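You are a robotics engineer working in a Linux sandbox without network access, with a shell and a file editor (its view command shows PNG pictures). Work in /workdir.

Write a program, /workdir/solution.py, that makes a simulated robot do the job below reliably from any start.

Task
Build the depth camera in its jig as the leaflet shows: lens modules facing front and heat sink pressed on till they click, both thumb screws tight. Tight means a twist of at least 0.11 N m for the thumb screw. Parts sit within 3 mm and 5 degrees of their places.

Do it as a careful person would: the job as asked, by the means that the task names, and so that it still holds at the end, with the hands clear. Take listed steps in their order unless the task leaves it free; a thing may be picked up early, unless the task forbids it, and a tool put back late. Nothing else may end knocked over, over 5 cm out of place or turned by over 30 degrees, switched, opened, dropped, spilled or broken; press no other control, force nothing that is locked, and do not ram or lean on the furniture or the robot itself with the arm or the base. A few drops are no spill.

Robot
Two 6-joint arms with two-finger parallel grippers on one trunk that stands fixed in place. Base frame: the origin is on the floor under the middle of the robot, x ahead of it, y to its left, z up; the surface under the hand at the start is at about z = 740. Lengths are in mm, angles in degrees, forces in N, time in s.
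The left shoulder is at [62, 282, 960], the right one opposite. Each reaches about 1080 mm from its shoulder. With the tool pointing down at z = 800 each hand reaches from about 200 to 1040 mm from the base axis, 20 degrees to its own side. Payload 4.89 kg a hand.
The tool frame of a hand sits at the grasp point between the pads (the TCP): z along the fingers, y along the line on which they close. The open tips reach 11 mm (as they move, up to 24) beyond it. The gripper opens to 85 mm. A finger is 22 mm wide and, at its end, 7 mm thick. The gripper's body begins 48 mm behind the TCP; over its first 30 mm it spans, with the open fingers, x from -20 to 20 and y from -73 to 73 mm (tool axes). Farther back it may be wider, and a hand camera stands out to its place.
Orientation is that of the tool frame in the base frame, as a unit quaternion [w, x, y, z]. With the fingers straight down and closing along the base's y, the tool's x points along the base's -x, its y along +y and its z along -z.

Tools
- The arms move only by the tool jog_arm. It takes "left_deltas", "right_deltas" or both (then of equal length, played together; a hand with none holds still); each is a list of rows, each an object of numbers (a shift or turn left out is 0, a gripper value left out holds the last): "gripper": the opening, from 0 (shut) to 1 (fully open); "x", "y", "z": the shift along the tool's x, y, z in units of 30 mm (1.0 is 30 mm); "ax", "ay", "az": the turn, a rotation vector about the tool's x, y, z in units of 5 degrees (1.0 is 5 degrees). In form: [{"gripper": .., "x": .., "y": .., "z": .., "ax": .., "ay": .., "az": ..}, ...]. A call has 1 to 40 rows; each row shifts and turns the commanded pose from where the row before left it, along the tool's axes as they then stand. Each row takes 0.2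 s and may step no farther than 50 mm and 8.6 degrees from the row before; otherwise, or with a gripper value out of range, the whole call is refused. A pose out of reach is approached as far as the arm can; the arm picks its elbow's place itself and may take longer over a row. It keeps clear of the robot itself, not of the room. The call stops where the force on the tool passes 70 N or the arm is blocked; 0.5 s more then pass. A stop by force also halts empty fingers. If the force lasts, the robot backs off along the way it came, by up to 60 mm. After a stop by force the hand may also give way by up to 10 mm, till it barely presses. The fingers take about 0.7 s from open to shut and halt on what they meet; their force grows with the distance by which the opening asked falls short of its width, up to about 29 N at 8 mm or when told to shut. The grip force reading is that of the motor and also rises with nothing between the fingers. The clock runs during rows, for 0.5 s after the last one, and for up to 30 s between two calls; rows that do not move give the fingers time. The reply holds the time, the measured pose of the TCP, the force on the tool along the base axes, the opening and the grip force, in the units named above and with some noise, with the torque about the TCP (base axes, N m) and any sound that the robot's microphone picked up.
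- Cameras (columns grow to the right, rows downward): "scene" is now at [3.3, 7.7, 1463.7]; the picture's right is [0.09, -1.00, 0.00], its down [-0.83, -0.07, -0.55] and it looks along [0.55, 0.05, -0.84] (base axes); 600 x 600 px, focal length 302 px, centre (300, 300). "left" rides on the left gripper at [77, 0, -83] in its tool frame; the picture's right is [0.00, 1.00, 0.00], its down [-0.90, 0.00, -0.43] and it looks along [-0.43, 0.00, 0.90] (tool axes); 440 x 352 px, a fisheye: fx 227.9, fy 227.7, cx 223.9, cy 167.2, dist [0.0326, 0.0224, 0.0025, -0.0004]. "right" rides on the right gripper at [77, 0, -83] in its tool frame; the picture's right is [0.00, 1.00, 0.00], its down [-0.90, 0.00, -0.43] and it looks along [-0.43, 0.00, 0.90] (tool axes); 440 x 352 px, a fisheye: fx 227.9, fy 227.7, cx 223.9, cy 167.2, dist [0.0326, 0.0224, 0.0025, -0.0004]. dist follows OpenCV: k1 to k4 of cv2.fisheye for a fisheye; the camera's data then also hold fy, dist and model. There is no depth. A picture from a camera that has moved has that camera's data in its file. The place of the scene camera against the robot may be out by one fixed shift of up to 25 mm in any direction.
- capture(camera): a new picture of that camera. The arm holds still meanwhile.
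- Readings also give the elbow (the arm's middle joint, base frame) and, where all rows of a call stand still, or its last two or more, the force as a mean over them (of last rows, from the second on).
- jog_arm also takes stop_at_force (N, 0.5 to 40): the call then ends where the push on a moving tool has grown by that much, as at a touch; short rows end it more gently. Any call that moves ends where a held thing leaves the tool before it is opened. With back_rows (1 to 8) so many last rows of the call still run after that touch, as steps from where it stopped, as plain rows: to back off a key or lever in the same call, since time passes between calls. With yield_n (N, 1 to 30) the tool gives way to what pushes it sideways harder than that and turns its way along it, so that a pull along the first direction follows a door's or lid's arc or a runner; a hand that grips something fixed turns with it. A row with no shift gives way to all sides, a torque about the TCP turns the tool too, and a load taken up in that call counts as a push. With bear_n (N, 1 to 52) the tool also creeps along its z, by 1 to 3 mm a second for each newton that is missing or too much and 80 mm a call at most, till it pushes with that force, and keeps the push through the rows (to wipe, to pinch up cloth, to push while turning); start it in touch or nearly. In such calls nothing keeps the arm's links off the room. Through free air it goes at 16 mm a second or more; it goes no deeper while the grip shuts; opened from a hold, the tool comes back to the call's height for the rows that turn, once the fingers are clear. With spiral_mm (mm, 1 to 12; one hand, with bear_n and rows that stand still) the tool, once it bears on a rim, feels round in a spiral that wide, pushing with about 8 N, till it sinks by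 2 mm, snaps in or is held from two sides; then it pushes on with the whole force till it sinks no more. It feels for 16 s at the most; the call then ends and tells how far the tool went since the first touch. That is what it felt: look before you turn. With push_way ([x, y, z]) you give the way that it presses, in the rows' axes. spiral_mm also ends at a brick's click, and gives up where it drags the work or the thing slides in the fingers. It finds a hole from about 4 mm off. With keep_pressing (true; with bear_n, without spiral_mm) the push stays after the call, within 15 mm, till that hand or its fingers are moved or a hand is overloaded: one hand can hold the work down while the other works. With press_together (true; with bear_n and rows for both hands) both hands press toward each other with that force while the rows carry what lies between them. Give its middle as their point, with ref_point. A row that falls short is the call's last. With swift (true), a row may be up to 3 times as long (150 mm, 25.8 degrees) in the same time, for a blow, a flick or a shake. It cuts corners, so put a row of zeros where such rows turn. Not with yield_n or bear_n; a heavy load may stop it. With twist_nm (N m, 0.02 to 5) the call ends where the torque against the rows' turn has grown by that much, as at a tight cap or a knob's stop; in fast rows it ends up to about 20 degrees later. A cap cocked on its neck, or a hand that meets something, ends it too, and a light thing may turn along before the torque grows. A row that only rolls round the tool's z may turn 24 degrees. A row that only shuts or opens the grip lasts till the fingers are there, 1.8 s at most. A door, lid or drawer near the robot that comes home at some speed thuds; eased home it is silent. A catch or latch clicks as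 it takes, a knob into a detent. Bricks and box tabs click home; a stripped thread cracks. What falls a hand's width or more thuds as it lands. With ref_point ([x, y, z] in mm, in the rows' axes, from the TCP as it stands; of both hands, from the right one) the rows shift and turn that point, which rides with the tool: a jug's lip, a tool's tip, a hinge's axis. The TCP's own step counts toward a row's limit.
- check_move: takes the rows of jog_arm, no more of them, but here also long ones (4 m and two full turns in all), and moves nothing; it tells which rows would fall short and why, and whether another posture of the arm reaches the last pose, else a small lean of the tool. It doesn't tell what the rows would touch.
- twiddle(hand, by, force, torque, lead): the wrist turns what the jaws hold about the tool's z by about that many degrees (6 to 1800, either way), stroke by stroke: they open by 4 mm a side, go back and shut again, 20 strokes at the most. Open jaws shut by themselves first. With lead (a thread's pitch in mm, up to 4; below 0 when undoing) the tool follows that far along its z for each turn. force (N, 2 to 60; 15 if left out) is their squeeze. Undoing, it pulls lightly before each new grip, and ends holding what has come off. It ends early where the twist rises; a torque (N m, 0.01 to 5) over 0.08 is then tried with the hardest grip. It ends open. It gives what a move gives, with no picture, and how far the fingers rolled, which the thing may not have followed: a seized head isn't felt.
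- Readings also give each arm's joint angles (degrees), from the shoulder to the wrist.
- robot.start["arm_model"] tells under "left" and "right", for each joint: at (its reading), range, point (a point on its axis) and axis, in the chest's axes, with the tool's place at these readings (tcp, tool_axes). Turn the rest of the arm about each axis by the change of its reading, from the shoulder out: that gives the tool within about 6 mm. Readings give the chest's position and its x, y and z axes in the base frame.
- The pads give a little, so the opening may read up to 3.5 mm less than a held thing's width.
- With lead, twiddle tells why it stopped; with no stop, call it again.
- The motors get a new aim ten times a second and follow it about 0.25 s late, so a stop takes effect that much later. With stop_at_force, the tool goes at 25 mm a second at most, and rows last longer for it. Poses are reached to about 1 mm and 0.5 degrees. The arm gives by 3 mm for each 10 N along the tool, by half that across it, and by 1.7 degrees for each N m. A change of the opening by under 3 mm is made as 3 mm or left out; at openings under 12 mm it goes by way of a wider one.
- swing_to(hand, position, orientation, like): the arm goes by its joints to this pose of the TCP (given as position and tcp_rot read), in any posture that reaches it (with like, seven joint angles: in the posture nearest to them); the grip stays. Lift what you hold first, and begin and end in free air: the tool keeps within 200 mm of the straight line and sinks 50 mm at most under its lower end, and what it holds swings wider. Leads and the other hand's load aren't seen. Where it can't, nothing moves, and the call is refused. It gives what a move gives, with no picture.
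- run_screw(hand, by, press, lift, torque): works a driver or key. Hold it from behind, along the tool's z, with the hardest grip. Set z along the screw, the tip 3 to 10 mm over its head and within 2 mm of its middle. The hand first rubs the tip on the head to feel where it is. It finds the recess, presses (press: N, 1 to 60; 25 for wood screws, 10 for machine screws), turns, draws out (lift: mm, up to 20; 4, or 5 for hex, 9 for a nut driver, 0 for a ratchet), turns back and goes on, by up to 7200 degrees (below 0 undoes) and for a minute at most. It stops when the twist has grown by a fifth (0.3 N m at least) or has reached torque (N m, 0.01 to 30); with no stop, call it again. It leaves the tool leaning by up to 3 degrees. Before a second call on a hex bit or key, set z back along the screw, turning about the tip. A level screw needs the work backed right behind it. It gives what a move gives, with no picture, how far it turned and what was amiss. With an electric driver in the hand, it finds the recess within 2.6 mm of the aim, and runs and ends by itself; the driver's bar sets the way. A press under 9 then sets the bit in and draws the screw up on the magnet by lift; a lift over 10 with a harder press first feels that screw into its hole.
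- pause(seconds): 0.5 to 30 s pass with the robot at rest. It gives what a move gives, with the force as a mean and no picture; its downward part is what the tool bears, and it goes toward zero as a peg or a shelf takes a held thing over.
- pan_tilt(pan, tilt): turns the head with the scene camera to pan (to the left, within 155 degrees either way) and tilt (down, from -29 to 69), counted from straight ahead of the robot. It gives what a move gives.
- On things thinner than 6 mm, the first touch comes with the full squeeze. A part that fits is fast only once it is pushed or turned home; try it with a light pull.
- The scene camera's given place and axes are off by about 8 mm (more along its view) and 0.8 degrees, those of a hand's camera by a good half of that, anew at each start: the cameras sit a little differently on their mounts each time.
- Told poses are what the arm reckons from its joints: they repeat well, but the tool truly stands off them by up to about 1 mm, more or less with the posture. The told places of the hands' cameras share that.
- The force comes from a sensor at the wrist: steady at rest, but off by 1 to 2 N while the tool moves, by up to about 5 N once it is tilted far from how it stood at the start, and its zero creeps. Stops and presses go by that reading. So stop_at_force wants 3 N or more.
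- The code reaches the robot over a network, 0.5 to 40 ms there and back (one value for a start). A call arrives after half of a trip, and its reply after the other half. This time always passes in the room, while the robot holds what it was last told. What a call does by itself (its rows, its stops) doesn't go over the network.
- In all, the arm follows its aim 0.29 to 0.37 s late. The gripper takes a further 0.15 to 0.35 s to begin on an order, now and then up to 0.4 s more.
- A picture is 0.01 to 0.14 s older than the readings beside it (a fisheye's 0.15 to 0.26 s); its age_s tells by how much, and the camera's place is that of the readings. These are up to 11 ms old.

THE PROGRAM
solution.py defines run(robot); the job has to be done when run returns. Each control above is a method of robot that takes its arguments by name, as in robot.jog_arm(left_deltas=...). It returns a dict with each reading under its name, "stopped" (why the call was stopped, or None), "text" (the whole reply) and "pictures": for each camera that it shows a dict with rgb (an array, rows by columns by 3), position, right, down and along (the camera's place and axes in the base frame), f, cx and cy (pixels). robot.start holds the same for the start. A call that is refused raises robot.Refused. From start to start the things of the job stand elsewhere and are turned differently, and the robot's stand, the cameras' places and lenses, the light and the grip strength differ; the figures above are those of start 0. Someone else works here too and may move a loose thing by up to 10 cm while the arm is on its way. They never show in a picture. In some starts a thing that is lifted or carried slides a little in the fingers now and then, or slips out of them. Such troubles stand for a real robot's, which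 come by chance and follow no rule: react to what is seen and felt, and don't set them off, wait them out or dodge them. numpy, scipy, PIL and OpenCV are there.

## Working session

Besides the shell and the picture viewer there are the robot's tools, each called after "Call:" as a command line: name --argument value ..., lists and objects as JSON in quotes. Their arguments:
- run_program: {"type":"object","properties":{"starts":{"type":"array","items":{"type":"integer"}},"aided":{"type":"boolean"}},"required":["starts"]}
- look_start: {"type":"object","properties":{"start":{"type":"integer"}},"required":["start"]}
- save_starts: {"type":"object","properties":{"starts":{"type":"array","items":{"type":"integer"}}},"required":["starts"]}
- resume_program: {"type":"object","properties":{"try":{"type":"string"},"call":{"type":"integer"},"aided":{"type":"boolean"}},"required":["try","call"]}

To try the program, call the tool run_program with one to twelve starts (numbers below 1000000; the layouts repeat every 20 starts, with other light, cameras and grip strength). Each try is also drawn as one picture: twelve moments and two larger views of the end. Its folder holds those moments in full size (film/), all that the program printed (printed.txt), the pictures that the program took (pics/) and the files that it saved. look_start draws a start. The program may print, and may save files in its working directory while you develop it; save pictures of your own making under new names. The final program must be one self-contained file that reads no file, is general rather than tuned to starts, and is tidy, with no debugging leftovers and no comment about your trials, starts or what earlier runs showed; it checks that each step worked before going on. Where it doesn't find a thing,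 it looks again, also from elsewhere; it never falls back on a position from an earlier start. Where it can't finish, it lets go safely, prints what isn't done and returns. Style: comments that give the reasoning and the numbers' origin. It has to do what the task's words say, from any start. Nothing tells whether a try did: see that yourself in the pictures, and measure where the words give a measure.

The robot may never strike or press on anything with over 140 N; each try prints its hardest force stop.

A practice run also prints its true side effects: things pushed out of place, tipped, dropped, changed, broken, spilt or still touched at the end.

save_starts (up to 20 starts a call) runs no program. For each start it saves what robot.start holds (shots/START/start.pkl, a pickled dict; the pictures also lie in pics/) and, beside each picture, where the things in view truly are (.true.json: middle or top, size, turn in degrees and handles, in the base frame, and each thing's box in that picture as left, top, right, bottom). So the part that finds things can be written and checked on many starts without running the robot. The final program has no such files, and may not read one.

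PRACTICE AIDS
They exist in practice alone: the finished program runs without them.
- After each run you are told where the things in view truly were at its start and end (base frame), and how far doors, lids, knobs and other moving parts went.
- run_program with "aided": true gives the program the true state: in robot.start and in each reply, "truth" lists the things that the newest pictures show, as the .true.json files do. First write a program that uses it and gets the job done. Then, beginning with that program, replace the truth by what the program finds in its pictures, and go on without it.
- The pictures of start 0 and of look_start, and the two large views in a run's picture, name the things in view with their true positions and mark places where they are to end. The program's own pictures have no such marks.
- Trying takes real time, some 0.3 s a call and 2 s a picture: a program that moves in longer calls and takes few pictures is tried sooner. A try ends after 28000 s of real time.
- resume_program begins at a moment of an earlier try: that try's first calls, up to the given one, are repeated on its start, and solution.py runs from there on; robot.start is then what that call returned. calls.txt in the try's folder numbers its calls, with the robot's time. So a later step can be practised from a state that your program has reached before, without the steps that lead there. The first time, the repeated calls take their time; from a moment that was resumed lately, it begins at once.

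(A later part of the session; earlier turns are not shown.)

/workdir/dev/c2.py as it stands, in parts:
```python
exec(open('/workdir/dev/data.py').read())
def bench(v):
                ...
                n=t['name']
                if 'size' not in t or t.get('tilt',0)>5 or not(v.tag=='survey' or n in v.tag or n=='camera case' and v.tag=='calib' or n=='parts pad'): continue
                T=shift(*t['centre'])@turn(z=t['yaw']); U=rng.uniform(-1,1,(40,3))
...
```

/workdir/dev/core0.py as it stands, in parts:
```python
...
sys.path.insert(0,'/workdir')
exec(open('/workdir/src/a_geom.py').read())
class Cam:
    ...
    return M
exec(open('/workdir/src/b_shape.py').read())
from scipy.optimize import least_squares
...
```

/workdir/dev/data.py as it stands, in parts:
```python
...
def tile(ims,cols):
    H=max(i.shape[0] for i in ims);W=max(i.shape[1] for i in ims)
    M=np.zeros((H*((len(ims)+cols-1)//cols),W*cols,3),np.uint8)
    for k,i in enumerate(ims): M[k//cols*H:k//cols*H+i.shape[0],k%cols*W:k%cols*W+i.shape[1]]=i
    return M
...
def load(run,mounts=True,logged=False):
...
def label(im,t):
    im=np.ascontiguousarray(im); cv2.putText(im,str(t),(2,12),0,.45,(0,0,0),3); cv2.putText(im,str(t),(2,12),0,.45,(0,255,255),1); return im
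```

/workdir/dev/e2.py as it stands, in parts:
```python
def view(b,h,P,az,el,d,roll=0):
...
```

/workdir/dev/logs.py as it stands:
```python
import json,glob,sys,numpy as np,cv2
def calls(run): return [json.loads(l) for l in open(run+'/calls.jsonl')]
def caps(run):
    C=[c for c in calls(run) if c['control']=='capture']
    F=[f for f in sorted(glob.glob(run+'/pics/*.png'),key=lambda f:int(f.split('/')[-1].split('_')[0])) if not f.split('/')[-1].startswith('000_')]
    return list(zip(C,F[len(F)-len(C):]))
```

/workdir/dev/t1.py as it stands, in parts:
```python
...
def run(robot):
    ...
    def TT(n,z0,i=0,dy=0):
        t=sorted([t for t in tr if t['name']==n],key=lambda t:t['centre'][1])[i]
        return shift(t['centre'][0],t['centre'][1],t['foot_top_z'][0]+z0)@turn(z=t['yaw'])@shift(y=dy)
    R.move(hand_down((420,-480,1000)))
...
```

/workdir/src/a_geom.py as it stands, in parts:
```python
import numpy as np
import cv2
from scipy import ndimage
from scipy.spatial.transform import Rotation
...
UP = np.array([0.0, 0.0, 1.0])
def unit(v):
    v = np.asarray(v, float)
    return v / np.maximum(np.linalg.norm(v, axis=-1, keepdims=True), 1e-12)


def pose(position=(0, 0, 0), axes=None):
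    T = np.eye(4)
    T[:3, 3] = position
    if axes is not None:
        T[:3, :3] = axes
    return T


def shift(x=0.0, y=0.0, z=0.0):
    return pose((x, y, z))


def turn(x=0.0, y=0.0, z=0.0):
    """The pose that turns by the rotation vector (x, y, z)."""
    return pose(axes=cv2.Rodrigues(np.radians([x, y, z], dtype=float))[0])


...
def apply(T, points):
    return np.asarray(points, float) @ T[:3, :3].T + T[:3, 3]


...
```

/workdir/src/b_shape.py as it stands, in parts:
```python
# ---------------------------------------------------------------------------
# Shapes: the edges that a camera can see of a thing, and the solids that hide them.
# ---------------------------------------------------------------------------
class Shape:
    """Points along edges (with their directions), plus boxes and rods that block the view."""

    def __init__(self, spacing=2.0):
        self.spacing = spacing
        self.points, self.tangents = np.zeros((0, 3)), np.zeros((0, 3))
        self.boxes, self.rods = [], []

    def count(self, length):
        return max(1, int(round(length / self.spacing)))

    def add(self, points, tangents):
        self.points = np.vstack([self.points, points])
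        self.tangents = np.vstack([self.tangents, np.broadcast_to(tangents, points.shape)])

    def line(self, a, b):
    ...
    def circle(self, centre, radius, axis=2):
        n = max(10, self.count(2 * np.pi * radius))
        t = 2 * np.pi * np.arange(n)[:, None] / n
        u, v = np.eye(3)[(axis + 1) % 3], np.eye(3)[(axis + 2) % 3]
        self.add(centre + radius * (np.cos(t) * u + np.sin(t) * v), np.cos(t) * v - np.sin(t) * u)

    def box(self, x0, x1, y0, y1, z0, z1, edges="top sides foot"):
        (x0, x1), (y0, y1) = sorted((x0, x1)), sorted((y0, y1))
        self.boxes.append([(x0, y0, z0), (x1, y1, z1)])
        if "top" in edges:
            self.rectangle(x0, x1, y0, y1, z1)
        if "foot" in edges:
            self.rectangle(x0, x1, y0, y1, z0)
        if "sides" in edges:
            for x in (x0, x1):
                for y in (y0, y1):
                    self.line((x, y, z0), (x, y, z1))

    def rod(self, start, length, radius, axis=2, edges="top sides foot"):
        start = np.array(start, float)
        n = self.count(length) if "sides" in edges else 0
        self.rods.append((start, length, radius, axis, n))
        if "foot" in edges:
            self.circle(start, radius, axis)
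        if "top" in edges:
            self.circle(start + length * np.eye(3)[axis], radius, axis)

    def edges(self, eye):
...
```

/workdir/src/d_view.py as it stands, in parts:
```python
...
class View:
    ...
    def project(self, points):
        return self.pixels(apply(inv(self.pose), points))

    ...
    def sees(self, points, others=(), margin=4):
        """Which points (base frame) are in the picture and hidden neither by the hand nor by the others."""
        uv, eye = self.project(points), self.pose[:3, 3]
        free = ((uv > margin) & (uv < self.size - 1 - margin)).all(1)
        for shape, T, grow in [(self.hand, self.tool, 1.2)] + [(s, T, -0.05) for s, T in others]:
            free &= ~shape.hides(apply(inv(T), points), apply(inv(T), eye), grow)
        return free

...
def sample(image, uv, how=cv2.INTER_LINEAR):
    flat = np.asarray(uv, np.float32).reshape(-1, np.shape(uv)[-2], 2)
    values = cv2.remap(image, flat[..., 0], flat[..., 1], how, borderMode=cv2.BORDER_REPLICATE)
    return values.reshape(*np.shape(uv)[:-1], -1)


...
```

View /workdir/v/m.png

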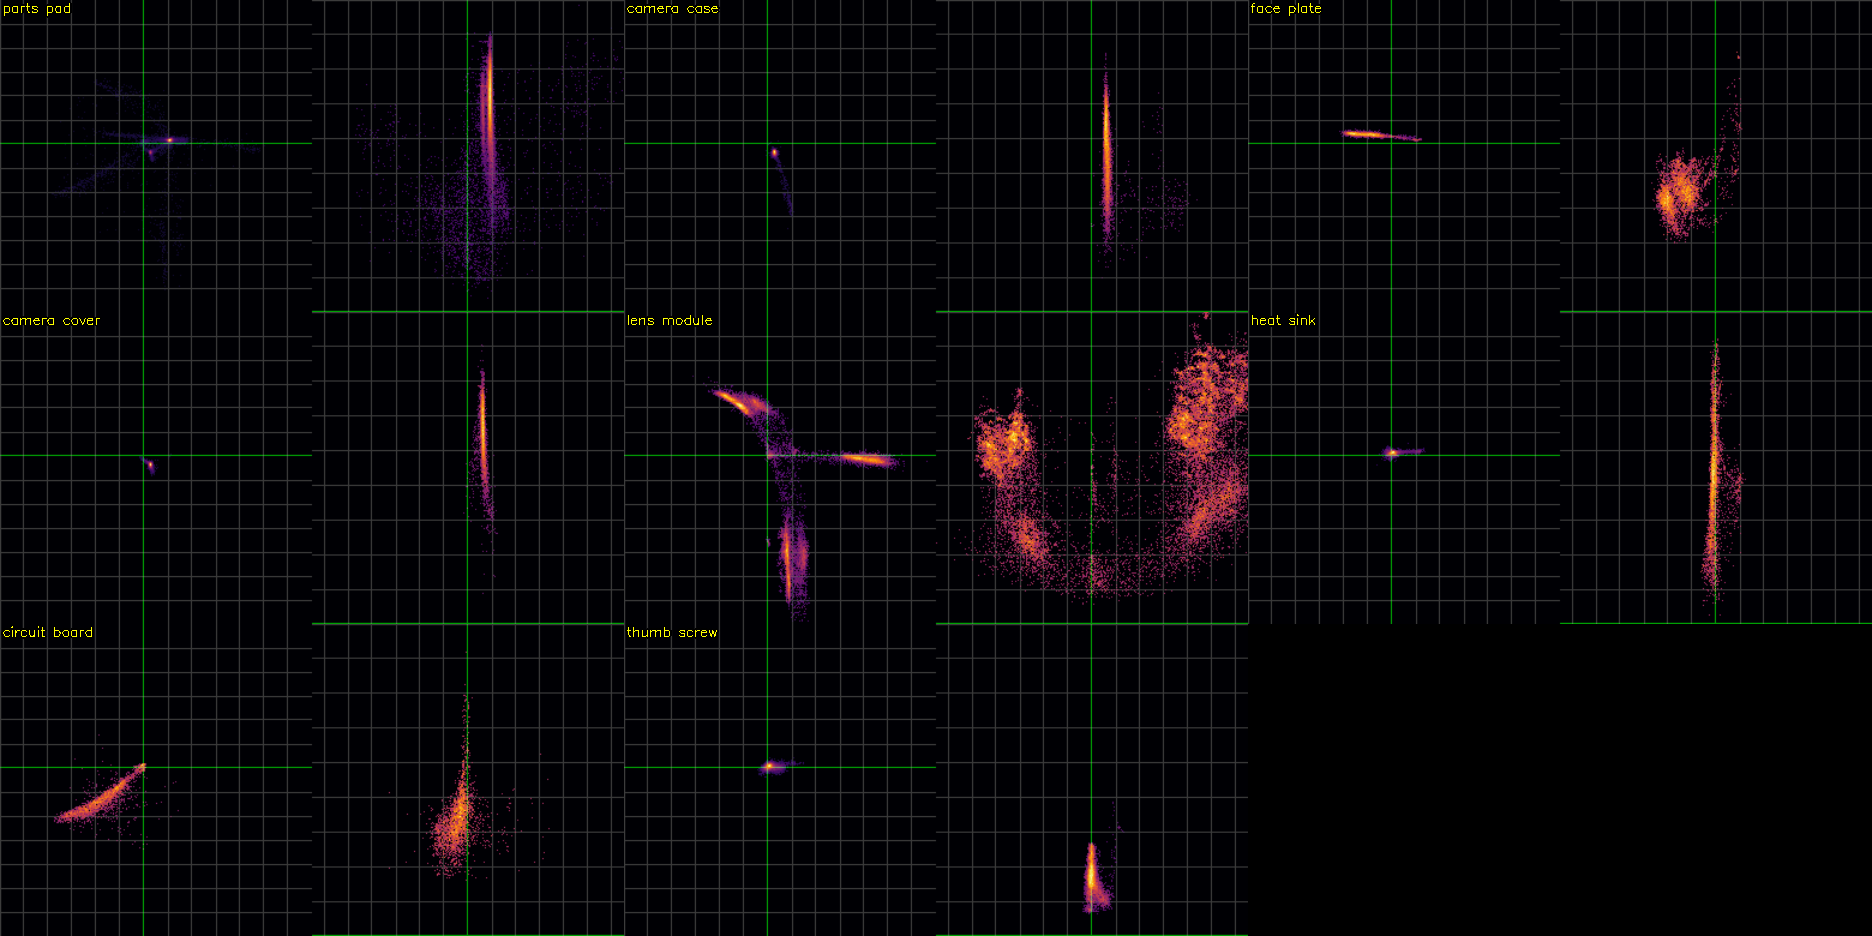

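```bash
cd /workdir && python3 - <<'E'
import re
p='src/b_shape.py'; s=open(p).read()
s=s.replace('''# Shapes: the edges that a camera can see of a thing, and the solids that hide them.''','''# Shapes: the edges and colours that a camera sees of a thing, and the solids that it is made of.''')
s=s.replace('''    """Points along edges (with their directions), plus boxes and rods that block the view."""

    def __init__(self, spacing=2.0):
        self.spacing = spacing
        self.points, self.tangents = np.zeros((0, 3)), np.zeros((0, 3))
        self.boxes, self.rods = [], []
''','''    """Points along edges, painted patches of surface, and the boxes and rods that block a view or a finger."""

    def __init__(self, spacing=2.0, grain=4.0):
        self.spacing, self.grain = spacing, grain
        self.points, self.tangents = np.zeros((0, 3)), np.zeros((0, 3))
        self.boxes, self.rods, self.patches = [], [], []
''')
s=s.replace('''    def box(self, x0, x1, y0, y1, z0, z1, edges="top sides foot"):
        (x0, x1), (y0, y1) = sorted((x0, x1)), sorted((y0, y1))
        self.boxes.append([(x0, y0, z0), (x1, y1, z1)])
''','''    def steps(self, a, b):
        n = max(1, int(round((b - a) / self.grain)))
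        return a + (b - a) * (np.arange(n) + 0.5) / n

    def face(self, low, high, axis, side, paint):
        """Paints the lower (side -1) or upper (1) face across that axis of the box from low to high."""
        ticks = [self.steps(a, b) for a, b in zip(low, high)]
        ticks[axis] = [high[axis] if side > 0 else low[axis]]
        points = np.stack(np.meshgrid(*ticks), -1).reshape(-1, 3)
        area = np.prod(np.delete(np.subtract(high, low), axis)) / len(points)
        self.patches += [(p, side * area * np.eye(3)[axis], paint) for p in points]

    def box(self, x0, x1, y0, y1, z0, z1, edges="top sides foot", paint=None):
        (x0, x1), (y0, y1) = sorted((x0, x1)), sorted((y0, y1))
        self.boxes.append([(x0, y0, z0), (x1, y1, z1)])
        for axis in range(3 if paint else 0):
            for side in (-1, 1):
                self.face(*self.boxes[-1], axis, side, paint)
''')
s=s.replace('''    def rod(self, start, length, radius, axis=2, edges="top sides foot"):
        start = np.array(start, float)
        n = self.count(length) if "sides" in edges else 0
        self.rods.append((start, length, radius, axis, n))
        if "foot" in edges:
            self.circle(start, radius, axis)
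        if "top" in edges:
            self.circle(start + length * np.eye(3)[axis], radius, axis)
''','''    def rod(self, start, length, radius, axis=2, edges="top sides foot", paint=None):
        start, along = np.array(start, float), np.eye(3)[axis]
        self.rods.append((start, length, radius, axis, self.count(length) if "sides" in edges else 0))
        if "foot" in edges:
            self.circle(start, radius, axis)
        if "top" in edges:
            self.circle(start + length * along, radius, axis)
        if paint:
            spokes, heights = spokes_round(axis, max(8, int(7 * radius / self.grain))), self.steps(0, length)
            wall, end = 2 * np.pi * radius * length / len(spokes) / len(heights), np.pi * radius ** 2 / len(spokes) / 2
            for spoke in spokes:
                self.patches += [(start + radius * spoke + h * along, wall * spoke, paint) for h in heights]
                for r in (0.5 * radius, 0.87 * radius):    # two rings of equal area
                    self.patches += [(start + r * spoke, -end * along, paint),
                                     (start + r * spoke + length * along, end * along, paint)]

    @cached_property
    def skin(self):
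        """The patches that lie open: their places, their outward normals as long as their areas, their paints."""
        points, normals, paints = (np.array(column) for column in zip(*self.patches))
        bare = self.distance(points + 0.2 * unit(normals)) > 0
        return points[bare].astype(np.float32), normals[bare].astype(np.float32), paints[bare]

    @cached_property
    def hull(self):
        """Points along the edges of the solids, to measure how near they come to another shape."""
        wire = Shape(3.0)
        for (x0, y0, z0), (x1, y1, z1) in self.boxes:
            wire.box(x0, x1, y0, y1, z0, z1)
            wire.add(np.array(np.meshgrid((x0, x1), (y0, y1), (z0, z1))).reshape(3, -1).T, UP)
        for start, length, radius, axis, _ in self.rods:
            wire.rod(start, length, radius, axis)
        return wire.points

    def distance(self, points):
        """How far each point is from the solids; below 0 inside them."""
        beyond = [np.maximum(np.subtract(low, points), points - high) for low, high in self.boxes]
        for start, length, radius, axis, _ in self.rods:
            p = points - start
            beyond.append(np.stack([np.linalg.norm(np.delete(p, axis, 1), axis=1) - radius,
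                                    np.abs(p[:, axis] - length / 2) - length / 2], 1))
        return np.min([np.linalg.norm(np.maximum(b, 0), axis=1) + np.minimum(b.max(1), 0) for b in beyond], 0)
''')
s=s.replace('''        n = max(10, self.count(2 * np.pi * radius))
        t = 2 * np.pi * np.arange(n)[:, None] / n
        u, v = np.eye(3)[(axis + 1) % 3], np.eye(3)[(axis + 2) % 3]
        self.add(centre + radius * (np.cos(t) * u + np.sin(t) * v), np.cos(t) * v - np.sin(t) * u)
''','''        spokes = spokes_round(axis, max(10, self.count(2 * np.pi * radius)))
        self.add(centre + radius * spokes, np.cross(np.eye(3)[axis], spokes))
''')
s=s.replace('''class Shape:''','''def spokes_round(axis, n):
    t = 2 * np.pi * np.arange(n)[:, None] / n
    return np.cos(t) * np.eye(3)[(axis + 1) % 3] + np.sin(t) * np.eye(3)[(axis + 2) % 3]


class Shape:''')
open(p,'w').write(s)
p='src/a_geom.py'; s=open(p).read()
s=s.replace('import numpy as np\nimport cv2\n','from functools import cached_property, lru_cache\n\nimport cv2\nimport numpy as np\n')
open(p,'w').write(s)
E
cat > /tmp/a.py <<'E'
exec(open('/workdir/dev/data.py').read())
def rect(v,T,x0,x1,y0,y1,s=8):
    x,y=np.meshgrid(np.arange(x0,x1,1/s),np.arange(y1,y0,-1/s)); P=apply(T,np.stack([x,y,0*x],-1))
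    uv=v.project(P); im=sample(v.image,uv,cv2.INTER_CUBIC)[...,::-1]
    ok=cv2.resize(v.sees(P[::8,::8].reshape(-1,3)).reshape(P[::8,::8].shape[:2]).astype(np.float32),P.shape[1::-1])
    return im,ok[...,None]
acc={}
for s in range(20):
    arms,V=load(s)
    for v in V:
        if not v.tag.startswith('close') or (s,v.arm.side) in((7,'right'),(17,'left'),(18,'left')): continue
        for t in v.truth:
            if t['name']!='parts pad': continue
            right=t['foot_top_z'][1]>758
            if np.linalg.norm(v.pose[:2,3]-t['centre'][:2])>170: continue
            for z in (745,753)+((761,) if right else ()):
                im,ok=rect(v,shift(*t['centre'][:2],z)@turn(z=t['yaw']),-125,125,-110,110,2.4)
                a=acc.setdefault((right,z),[0,1e-3]); a[0]=a[0]+im*ok; a[1]=a[1]+ok
ims=[]
for k,(a,w) in sorted(acc.items()):
    im=np.clip(a/w*1.4,0,255).astype(np.uint8).copy()
    for g in range(-120,121,20):
        x=int((g+125)*2.4); y=int((110-g)*2.4); cv2.putText(im,str(g),(x-8,525),0,.33,(0,0,0)); cv2.putText(im,str(g),(0,y+3),0,.33,(0,0,0))
        for h in range(-100,101,20): cv2.circle(im,(x,int((110-h)*2.4)),1,(255,0,0),-1)
    ims.append(label(im,k))
cv2.imwrite('v/m.png',tile(ims,3))
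E
python3 /tmp/a.py
```

```text
(no output)
```

View /workdir/v/m.png

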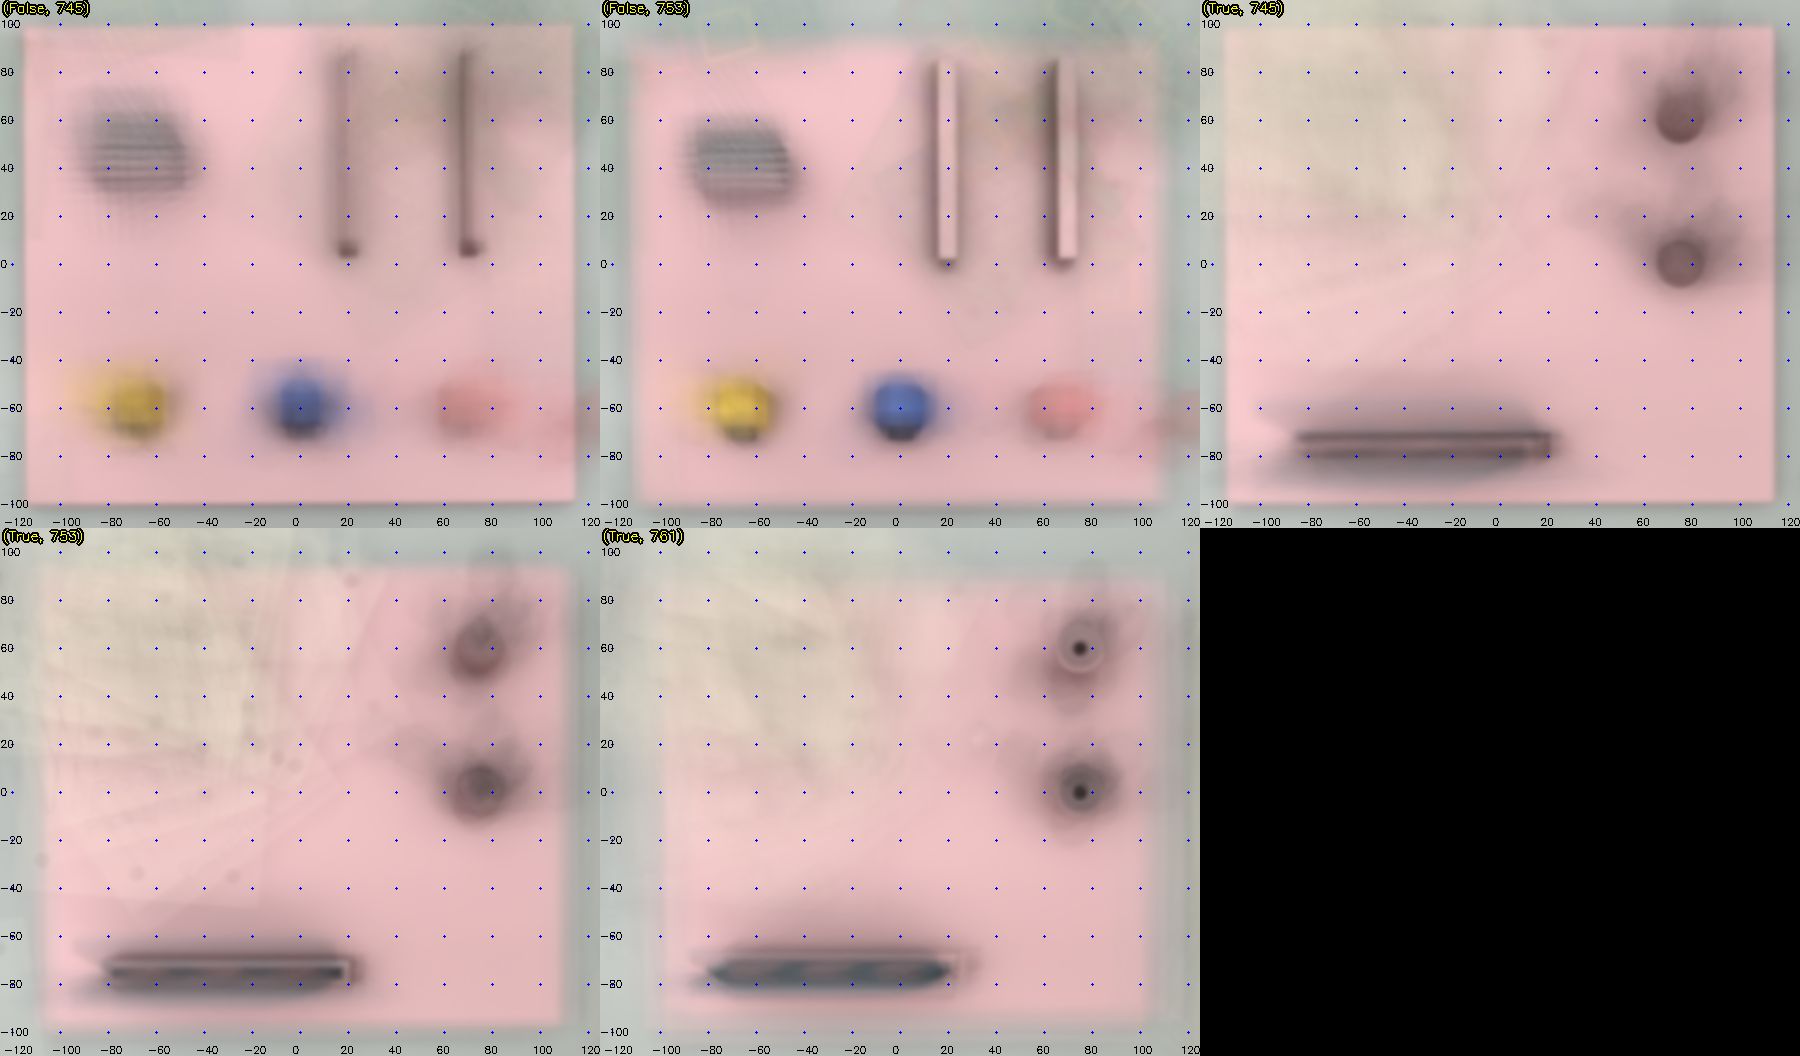

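```bash
cd /workdir && ls -la . src dev && cat build.sh
```

```text
.:
total 92
drwxr-xr-x 10 agent agent  4096 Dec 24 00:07 .
drwxr-xr-x 22 root  root   4096 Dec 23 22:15 ..
drwxr-xr-x  2 agent agent  4096 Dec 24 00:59 __pycache__
-rwxr-xr-x  1 agent agent   151 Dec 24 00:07 build.sh
-rw-r--r--  1 agent agent   832 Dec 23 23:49 crop.py
drwxr-xr-x  2 agent agent  4096 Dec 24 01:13 dev
-rw-r--r--  1 agent agent   655 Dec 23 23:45 mont.py
drwxr-xr-x  2 agent agent  4096 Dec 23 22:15 pics
drwxr-xr-x 29 agent agent  4096 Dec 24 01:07 runs
drwxr-xr-x 22 agent agent  4096 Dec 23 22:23 shots
-rw-r--r--  1 agent agent 30647 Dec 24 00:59 solution.py
drwxr-xr-x  2 agent agent  4096 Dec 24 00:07 src
drwxr-xr-x  3 agent agent  4096 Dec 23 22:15 start0
-rw-r--r--  1 agent agent   562 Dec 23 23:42 tl.py
drwxr-xr-x  2 agent agent  4096 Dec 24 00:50 v

dev:
total 108
drwxr-xr-x  2 agent agent  4096 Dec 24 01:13 .
drwxr-xr-x 10 agent agent  4096 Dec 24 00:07 ..
-rw-r--r--  1 agent agent  2183 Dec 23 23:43 base.py
-rw-r--r--  1 agent agent   496 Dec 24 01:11 c1.py
-rw-r--r--  1 agent agent  2453 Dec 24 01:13 c2.py
-rw-r--r--  1 agent agent  6661 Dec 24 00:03 core0.py
-rw-r--r--  1 agent agent  2380 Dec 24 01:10 data.py
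-rw-r--r--  1 agent agent  1714 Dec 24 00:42 dbg.py
-rw-r--r--  1 agent agent   623 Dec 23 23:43 e1.py
-rw-r--r--  1 agent agent  1791 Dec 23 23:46 e2.py
-rw-r--r--  1 agent agent  1590 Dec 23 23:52 e3.py
-rw-r--r--  1 agent agent   372 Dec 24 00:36 logs.py
-rw-r--r--  1 agent agent  2055 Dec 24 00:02 m1.py
-rw-r--r--  1 agent agent  1873 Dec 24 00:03 m2.py
-rw-r--r--  1 agent agent  1025 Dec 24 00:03 m3.py
-rw-r--r--  1 agent agent  4042 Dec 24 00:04 m4.py
-rw-r--r--  1 agent agent   728 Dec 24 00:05 m5.py
-rw-r--r--  1 agent agent 13253 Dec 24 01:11 mounts.pkl
-rw-r--r--  1 agent agent  4467 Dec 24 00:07 t1.py
-rw-r--r--  1 agent agent  2851 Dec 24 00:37 t2.py
-rw-r--r--  1 agent agent  1923 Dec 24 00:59 t3.py
-rw-r--r--  1 agent agent  1953 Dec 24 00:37 tl.py

src:
total 44
drwxr-xr-x  2 agent agent 4096 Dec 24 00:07 .
drwxr-xr-x 10 agent agent 4096 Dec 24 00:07 ..
-rw-r--r--  1 agent agent 1992 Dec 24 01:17 a_geom.py
-rw-r--r--  1 agent agent 7789 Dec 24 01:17 b_shape.py
-rw-r--r--  1 agent agent 5470 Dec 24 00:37 c_parts.py
-rw-r--r--  1 agent agent 7882 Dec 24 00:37 d_view.py
-rw-r--r--  1 agent agent 5040 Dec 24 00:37 f_arm.py
#!/bin/bash
# build.sh [extra dev files]: solution.py = src/* + extras
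cd /workdir; cat src/*.py "$@" > solution.py; python3 -m py_compile solution.py
```

```bash
cd /workdir && cat src/a_geom.py src/b_shape.py src/c_parts.py
```

```text
from functools import cached_property, lru_cache

import cv2
import numpy as np
from scipy import ndimage
from scipy.spatial.transform import Rotation

# ---------------------------------------------------------------------------
# Poses are 4 x 4 matrices in mm; angles are in degrees.
# ---------------------------------------------------------------------------
UP = np.array([0.0, 0.0, 1.0])


def unit(v):
    v = np.asarray(v, float)
    return v / np.maximum(np.linalg.norm(v, axis=-1, keepdims=True), 1e-12)


def pose(position=(0, 0, 0), axes=None):
    T = np.eye(4)
    T[:3, 3] = position
    if axes is not None:
        T[:3, :3] = axes
    return T


def shift(x=0.0, y=0.0, z=0.0):
    return pose((x, y, z))


def turn(x=0.0, y=0.0, z=0.0):
    """The pose that turns by the rotation vector (x, y, z)."""
    return pose(axes=cv2.Rodrigues(np.radians([x, y, z], dtype=float))[0])


def motion(six):
    """The pose of three shifts and a rotation vector."""
    return shift(*six[:3]) @ turn(*six[3:])


def inv(T):
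    return pose(-T[:3, :3].T @ T[:3, 3], T[:3, :3].T)


def apply(T, points):
    return np.asarray(points, float) @ T[:3, :3].T + T[:3, 3]


def rotvec(T):
    return Rotation.from_matrix(T[:3, :3]).as_rotvec(degrees=True)


def apart(A, B):
    """The distance and the angle between two poses."""
    return np.linalg.norm(A[:3, 3] - B[:3, 3]), np.linalg.norm(rotvec(inv(A) @ B))


def angle(a, b):
    return np.degrees(np.arccos(np.clip(unit(a) @ unit(b), -1, 1)))


def heading(v):
    return np.degrees(np.arctan2(v[1], v[0]))


def wrap(a):
    return (a + 180) % 360 - 180


def level(bearing):
    """The horizontal unit vector of that heading."""
    return np.array([np.cos(np.radians(bearing)), np.sin(np.radians(bearing)), 0.0])


def frame(position, z, y):
    """The pose whose z axis is z and whose y axis is as near to y as can be."""
    z = unit(z)
    x = unit(np.cross(y, z))
    return pose(position, np.stack([x, np.cross(z, x), z], 1))


# ---------------------------------------------------------------------------
# Shapes: the edges and colours that a camera sees of a thing, and the solids that it is made of.
# ---------------------------------------------------------------------------
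def spokes_round(axis, n):
    t = 2 * np.pi * np.arange(n)[:, None] / n
    return np.cos(t) * np.eye(3)[(axis + 1) % 3] + np.sin(t) * np.eye(3)[(axis + 2) % 3]


class Shape:
    """Points along edges, painted patches of surface, and the boxes and rods that block a view or a finger."""

    def __init__(self, spacing=2.0, grain=4.0):
        self.spacing, self.grain = spacing, grain
        self.points, self.tangents = np.zeros((0, 3)), np.zeros((0, 3))
        self.boxes, self.rods, self.patches = [], [], []

    def count(self, length):
        return max(1, int(round(length / self.spacing)))

    def add(self, points, tangents):
        self.points = np.vstack([self.points, points])
        self.tangents = np.vstack([self.tangents, np.broadcast_to(tangents, points.shape)])

    def line(self, a, b):
        a, b = np.array(a, float), np.array(b, float)
        length = np.linalg.norm(b - a)
        margin = min(1.0 / length, 0.4)    # corners blur into each other: keep 1 mm off them
        n = self.count(length)
        t = margin + (1 - 2 * margin) * (np.arange(n) + 0.5) / n
        self.add(a + t[:, None] * (b - a), (b - a) / length)

    def loop(self, corners):
        for a, b in zip(corners, corners[1:] + corners[:1]):
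            self.line(a, b)

    def rectangle(self, x0, x1, y0, y1, z):
        self.loop([(x0, y0, z), (x1, y0, z), (x1, y1, z), (x0, y1, z)])

    def circle(self, centre, radius, axis=2):
        spokes = spokes_round(axis, max(10, self.count(2 * np.pi * radius)))
        self.add(centre + radius * spokes, np.cross(np.eye(3)[axis], spokes))

    def steps(self, a, b):
        n = max(1, int(round((b - a) / self.grain)))
        return a + (b - a) * (np.arange(n) + 0.5) / n

    def face(self, low, high, axis, side, paint):
        """Paints the lower (side -1) or upper (1) face across that axis of the box from low to high."""
        ticks = [self.steps(a, b) for a, b in zip(low, high)]
        ticks[axis] = [high[axis] if side > 0 else low[axis]]
        points = np.stack(np.meshgrid(*ticks), -1).reshape(-1, 3)
        area = np.prod(np.delete(np.subtract(high, low), axis)) / len(points)
        self.patches += [(p, side * area * np.eye(3)[axis], paint) for p in points]

    def box(self, x0, x1, y0, y1, z0, z1, edges="top sides foot", paint=None):
        (x0, x1), (y0, y1) = sorted((x0, x1)), sorted((y0, y1))
        self.boxes.append([(x0, y0, z0), (x1, y1, z1)])
        for axis in range(3 if paint else 0):
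            for side in (-1, 1):
                self.face(*self.boxes[-1], axis, side, paint)
        if "top" in edges:
            self.rectangle(x0, x1, y0, y1, z1)
        if "foot" in edges:
            self.rectangle(x0, x1, y0, y1, z0)
        if "sides" in edges:
            for x in (x0, x1):
                for y in (y0, y1):
                    self.line((x, y, z0), (x, y, z1))

    def rod(self, start, length, radius, axis=2, edges="top sides foot", paint=None):
        start, along = np.array(start, float), np.eye(3)[axis]
        self.rods.append((start, length, radius, axis, self.count(length) if "sides" in edges else 0))
        if "foot" in edges:
            self.circle(start, radius, axis)
        if "top" in edges:
            self.circle(start + length * along, radius, axis)
        if paint:
            spokes, heights = spokes_round(axis, max(8, int(7 * radius / self.grain))), self.steps(0, length)
            wall, end = 2 * np.pi * radius * length / len(spokes) / len(heights), np.pi * radius ** 2 / len(spokes) / 2
            for spoke in spokes:
                self.patches += [(start + radius * spoke + h * along, wall * spoke, paint) for h in heights]
                for r in (0.5 * radius, 0.87 * radius):    # two rings of equal area
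                    self.patches += [(start + r * spoke, -end * along, paint),
                                     (start + r * spoke + length * along, end * along, paint)]

    @cached_property
    def skin(self):
        """The patches that lie open: their places, their outward normals as long as their areas, their paints."""
        points, normals, paints = (np.array(column) for column in zip(*self.patches))
        bare = self.distance(points + 0.2 * unit(normals)) > 0
        return points[bare].astype(np.float32), normals[bare].astype(np.float32), paints[bare]

    @cached_property
    def hull(self):
        """Points along the edges of the solids, to measure how near they come to another shape."""
        wire = Shape(3.0)
        for (x0, y0, z0), (x1, y1, z1) in self.boxes:
            wire.box(x0, x1, y0, y1, z0, z1)
            wire.add(np.array(np.meshgrid((x0, x1), (y0, y1), (z0, z1))).reshape(3, -1).T, UP)
        for start, length, radius, axis, _ in self.rods:
            wire.rod(start, length, radius, axis)
        return wire.points

    def distance(self, points):
        """How far each point is from the solids; below 0 inside them."""
        beyond = [np.maximum(np.subtract(low, points), points - high) for low, high in self.boxes]
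        for start, length, radius, axis, _ in self.rods:
            p = points - start
            beyond.append(np.stack([np.linalg.norm(np.delete(p, axis, 1), axis=1) - radius,
                                    np.abs(p[:, axis] - length / 2) - length / 2], 1))
        return np.min([np.linalg.norm(np.maximum(b, 0), axis=1) + np.minimum(b.max(1), 0) for b in beyond], 0)

    def edges(self, eye):
        """All edge points and directions, with the outlines of the rods as seen from eye."""
        points, tangents = [self.points], [self.tangents]
        for start, length, radius, axis, n in self.rods:
            along = np.eye(3)[axis]
            to_eye = (eye - start) * (1 - along)
            c = min(radius / max(np.linalg.norm(to_eye), 1e-6), 1.0)
            spine = start + along * (1 + (length - 2) * (np.arange(n)[:, None] + 0.5) / max(n, 1))
            for side in (-1, 1):
                out = c * unit(to_eye) + side * np.sqrt(1 - c * c) * np.cross(along, unit(to_eye))
                points.append(spine + radius * out)
                tangents.append(np.tile(along, (n, 1)))
        return np.vstack(points), np.vstack(tangents)

    def hides(self, points, eye, grow=-0.05):
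        """Which of the points lie behind the solids, each grown by that much, as seen from eye."""
        d = eye - points
        d = np.where(np.abs(d) < 1e-9, 1e-9, d)
        hidden = np.zeros(len(points), bool)
        if self.boxes:
            b = np.array(self.boxes, float)
            t0 = (b[:, 0, None] - grow - points) / d
            t1 = (b[:, 1, None] + grow - points) / d
            enter, leave = np.minimum(t0, t1).max(2), np.maximum(t0, t1).min(2)
            hidden |= ((enter < leave) & (leave > 0) & (enter < 1)).any(0)
        for start, length, radius, axis, _ in self.rods:
            across = [i for i in range(3) if i != axis]
            p, q = (points - start)[:, across], d[:, across]
            a, b = (q * q).sum(1), (p * q).sum(1)
            square = b * b - a * ((p * p).sum(1) - (radius + grow) ** 2)
            root = np.sqrt(np.maximum(square, 0))
            t0 = (start[axis] - grow - points[:, axis]) / d[:, axis]
            t1 = (start[axis] + length + grow - points[:, axis]) / d[:, axis]
            enter = np.maximum((-b - root) / a, np.minimum(t0, t1))
            leave = np.minimum((root - b) / a, np.maximum(t0, t1))
            hidden |= (square > 0) & (enter < leave) & (leave > 0) & (enter < 1)
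        return hidden


# ---------------------------------------------------------------------------
# The things. All sizes were measured on the parts with the hand cameras.
# Each part's frame is that of the finished camera seen from its front: x to the
# right, y to the back, z up.
# ---------------------------------------------------------------------------
BENCH_Z = 740.0      # the task's figure for the bench top
PAD_Z = 745.0        # the foam pads are 5 mm thick
JIG_Z = 750.0        # the jig's plate is 10 mm thick

CASE_FLOOR, CASE_TOP = 4.0, 36.0
POSTS = [(-40.0, 48.0), (40.0, 48.0)]
SOCKETS = {"red": (-30.0, -27.0), "yellow": (0.0, -27.0), "blue": (30.0, -27.0), "heat sink": (0.0, 27.0)}
BOARD_TOP, CAN_TOP = 2.0, 16.0
BOARD_IN_CASE = shift(0, -7, 8)     # the board's holes (y = 29) on the case's pins (y = 22)
PLATE_IN_CASE = shift(0, -56.1, CASE_FLOOR)
COVER_IN_CASE = shift(0, 0, CASE_TOP + 3)
HEAD_RADIUS, HEAD_HEIGHT, SHAFT_LENGTH = 9.0, 13.5, 9.3
TUBE_HEIGHT = 16.0


def case_shape():
    """The case with its jig; the origin is the middle of the case's underside."""
    s = Shape(3.0)
    s.box(-51.5, 51.5, -61, 61, 0, CASE_FLOOR, "")
    s.box(-51.5, 51.5, 58.3, 61, 0, CASE_TOP, "")
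    s.loop([(x, y, CASE_TOP) for x, y in [(-51.4, -60.9), (-51.4, 60.9), (51.4, 60.9), (51.4, -60.9),
                                          (48.6, -60.9), (48.6, 58.1), (-48.6, 58.1), (-48.6, -60.9)]])
    s.line((-48, 58.1, CASE_FLOOR), (48, 58.1, CASE_FLOOR))
    s.box(-76.7, 76.7, -83.4, 83.4, -10, -0.3, "top")
    for k in (-1, 1):
        s.box(k * 48.6, k * 51.4, -60.9, 60.9, 0, CASE_TOP, "")
        s.line((k * 48.6, -50, CASE_FLOOR), (k * 48.6, 58, CASE_FLOOR))
        s.rod((k * 40, 48.1, CASE_FLOOR), CASE_TOP - CASE_FLOOR, 5.75)
        s.circle((k * 40, 48.1, CASE_TOP), 2.6)
        for y0, y1 in ((-60.9, -58.7), (-53.5, -51.3)):
            s.box(k * 43.7, k * 48.6, y0, y1, CASE_FLOOR, 33.8, "top")
        for j in (-1, 1):
            s.line((k * 51.4, j * 60.9, 10), (k * 51.4, j * 60.9, CASE_TOP))
            s.circle((k * 69.1, j * 76.1, -0.3), 4.9)
            s.box(k * 30, k * 52, j * 61.5, j * 71.5, -0.3, 2.5, "")
            s.box(k * 52, k * 62, j * 35, j * 71.5, -0.3, 8, "")
    return s


def board_shape():
    """The origin is the middle of the board's underside. The metal can is its handle."""
    s = Shape(2.5)
    s.box(-41.8, 41.8, -40.8, 40.8, 0, BOARD_TOP, "top")
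    s.box(-19.8, 19.8, -1.8, 9.7, BOARD_TOP, CAN_TOP - 0.3, "top sides")
    s.rectangle(-8.2, 8.2, 19.8, 34.2, 2.5)
    for k in (-1, 1):
        s.circle((k * 33, 29, BOARD_TOP), 2.65)
    for name, (x, y) in SOCKETS.items():
        a, b = (18.55, 9.55) if name == "heat sink" else (9.55, 8.55)
        for wall in (0, 1.95):
            s.rectangle(x - a - wall, x + a + wall, y - b - wall, y + b + wall, 4.6)
    return s


def lens_shape():
    """The origin is the middle of the foot; the barrel points to -y."""
    s = Shape(1.5)
    s.box(-9, 9, -8, 8, 0.8, 18.5)
    s.rod((0, -13.5, 10), 5.5, 5.85, axis=1)
    return s


def sink_shape():
    """The origin is the middle of the foot; five fins run along x."""
    s = Shape(2.0)
    s.box(-17.9, 17.9, -9, 9, 1.5, 17.7, "top sides")
    for y in np.arange(-7.1, 8, 2.03):
        s.line((-17, y, 17.7), (17, y, 17.7))
    return s


def plate_shape():
    """The origin is the middle of the lower edge."""
    s = Shape(2.0)
    s.box(-47.2, 47.2, -1.85, 1.85, 3.6, 27.6, "")
    s.box(-43.6, 43.6, -1.85, 1.85, 0, 31.2, "")
    outline = [(-43.6, 0), (-47.2, 3.6), (-47.2, 27.6), (-43.6, 31.2), (43.6, 31.2), (47.2, 27.6), (47.2, 3.6), (43.6, 0)]
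    for y in (-1.85, 1.85):
        s.loop([(x, y, z) for x, z in outline])
        for x in (-30, 0, 30):
            s.circle((x, y, 15.6), 9.3, axis=1)
    for x, z in outline:
        s.line((x, -1.85, z), (x, 1.85, z))
    return s


def cover_shape():
    """The origin is the middle of the upper face; a rim under the cover fits into the case."""
    s = Shape(3.0)
    s.box(-51.3, 51.3, -60.9, 60.9, -3, 0, "top")
    s.box(-7.35, 7.35, -33.6, 29.1, 0, 11.6)
    for x, y in POSTS:
        s.circle((x, y, 0), 3.0)
        s.circle((x, y, 0), 3.0)    # twice, for only the holes tell the back from the front
    return s


def screw_shape():
    """The origin is where the shaft meets the head; z points out of the head."""
    s = Shape(1.5)
    s.rod((0, 0, 0.2), HEAD_HEIGHT - 0.2, HEAD_RADIUS)
    s.rod((0, 0, -SHAFT_LENGTH + 0.5), SHAFT_LENGTH - 0.3, 2.35, edges="sides foot")
    return s


def tube_shape():
    """A screw's stand on the pad; the origin is its mouth."""
    s = Shape(1.5)
    s.rod((0, 0, -TUBE_HEIGHT), TUBE_HEIGHT, 10.0)
    s.circle((0, 0, 0), 2.85)
    return s


def tip_reach(gap):
    """How far the finger tips stand beyond the TCP: they swing on 57.5 mm links, from 11 mm (open) to 24."""
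    return np.sqrt(57.5 ** 2 - (gap / 2 - 5.5) ** 2) - 33.0


def hand_shape(gap):
    """The gripper in its tool frame. Its edges are those of the pads that face the camera."""
    s, tip = Shape(1.5), tip_reach(gap)
    for k in (-1, 1):
        s.box(-11, 11, k * gap / 2, k * (gap / 2 + 7), tip - 38, tip, "")
        s.box(-8, 8, k * gap / 2, k * (gap / 2 + 13), tip - 38, tip - 6, "")
        s.box(-19, 19, k * gap / 2, k * (gap / 2 + 32), tip - 60, tip - 36, "")
    s.box(-25, 25, -75, 75, -90, tip - 60, "")
    s.box(-60, 40, -45, 45, -150, -75, "")
    return s


CASE, TUBE = case_shape(), tube_shape()
```

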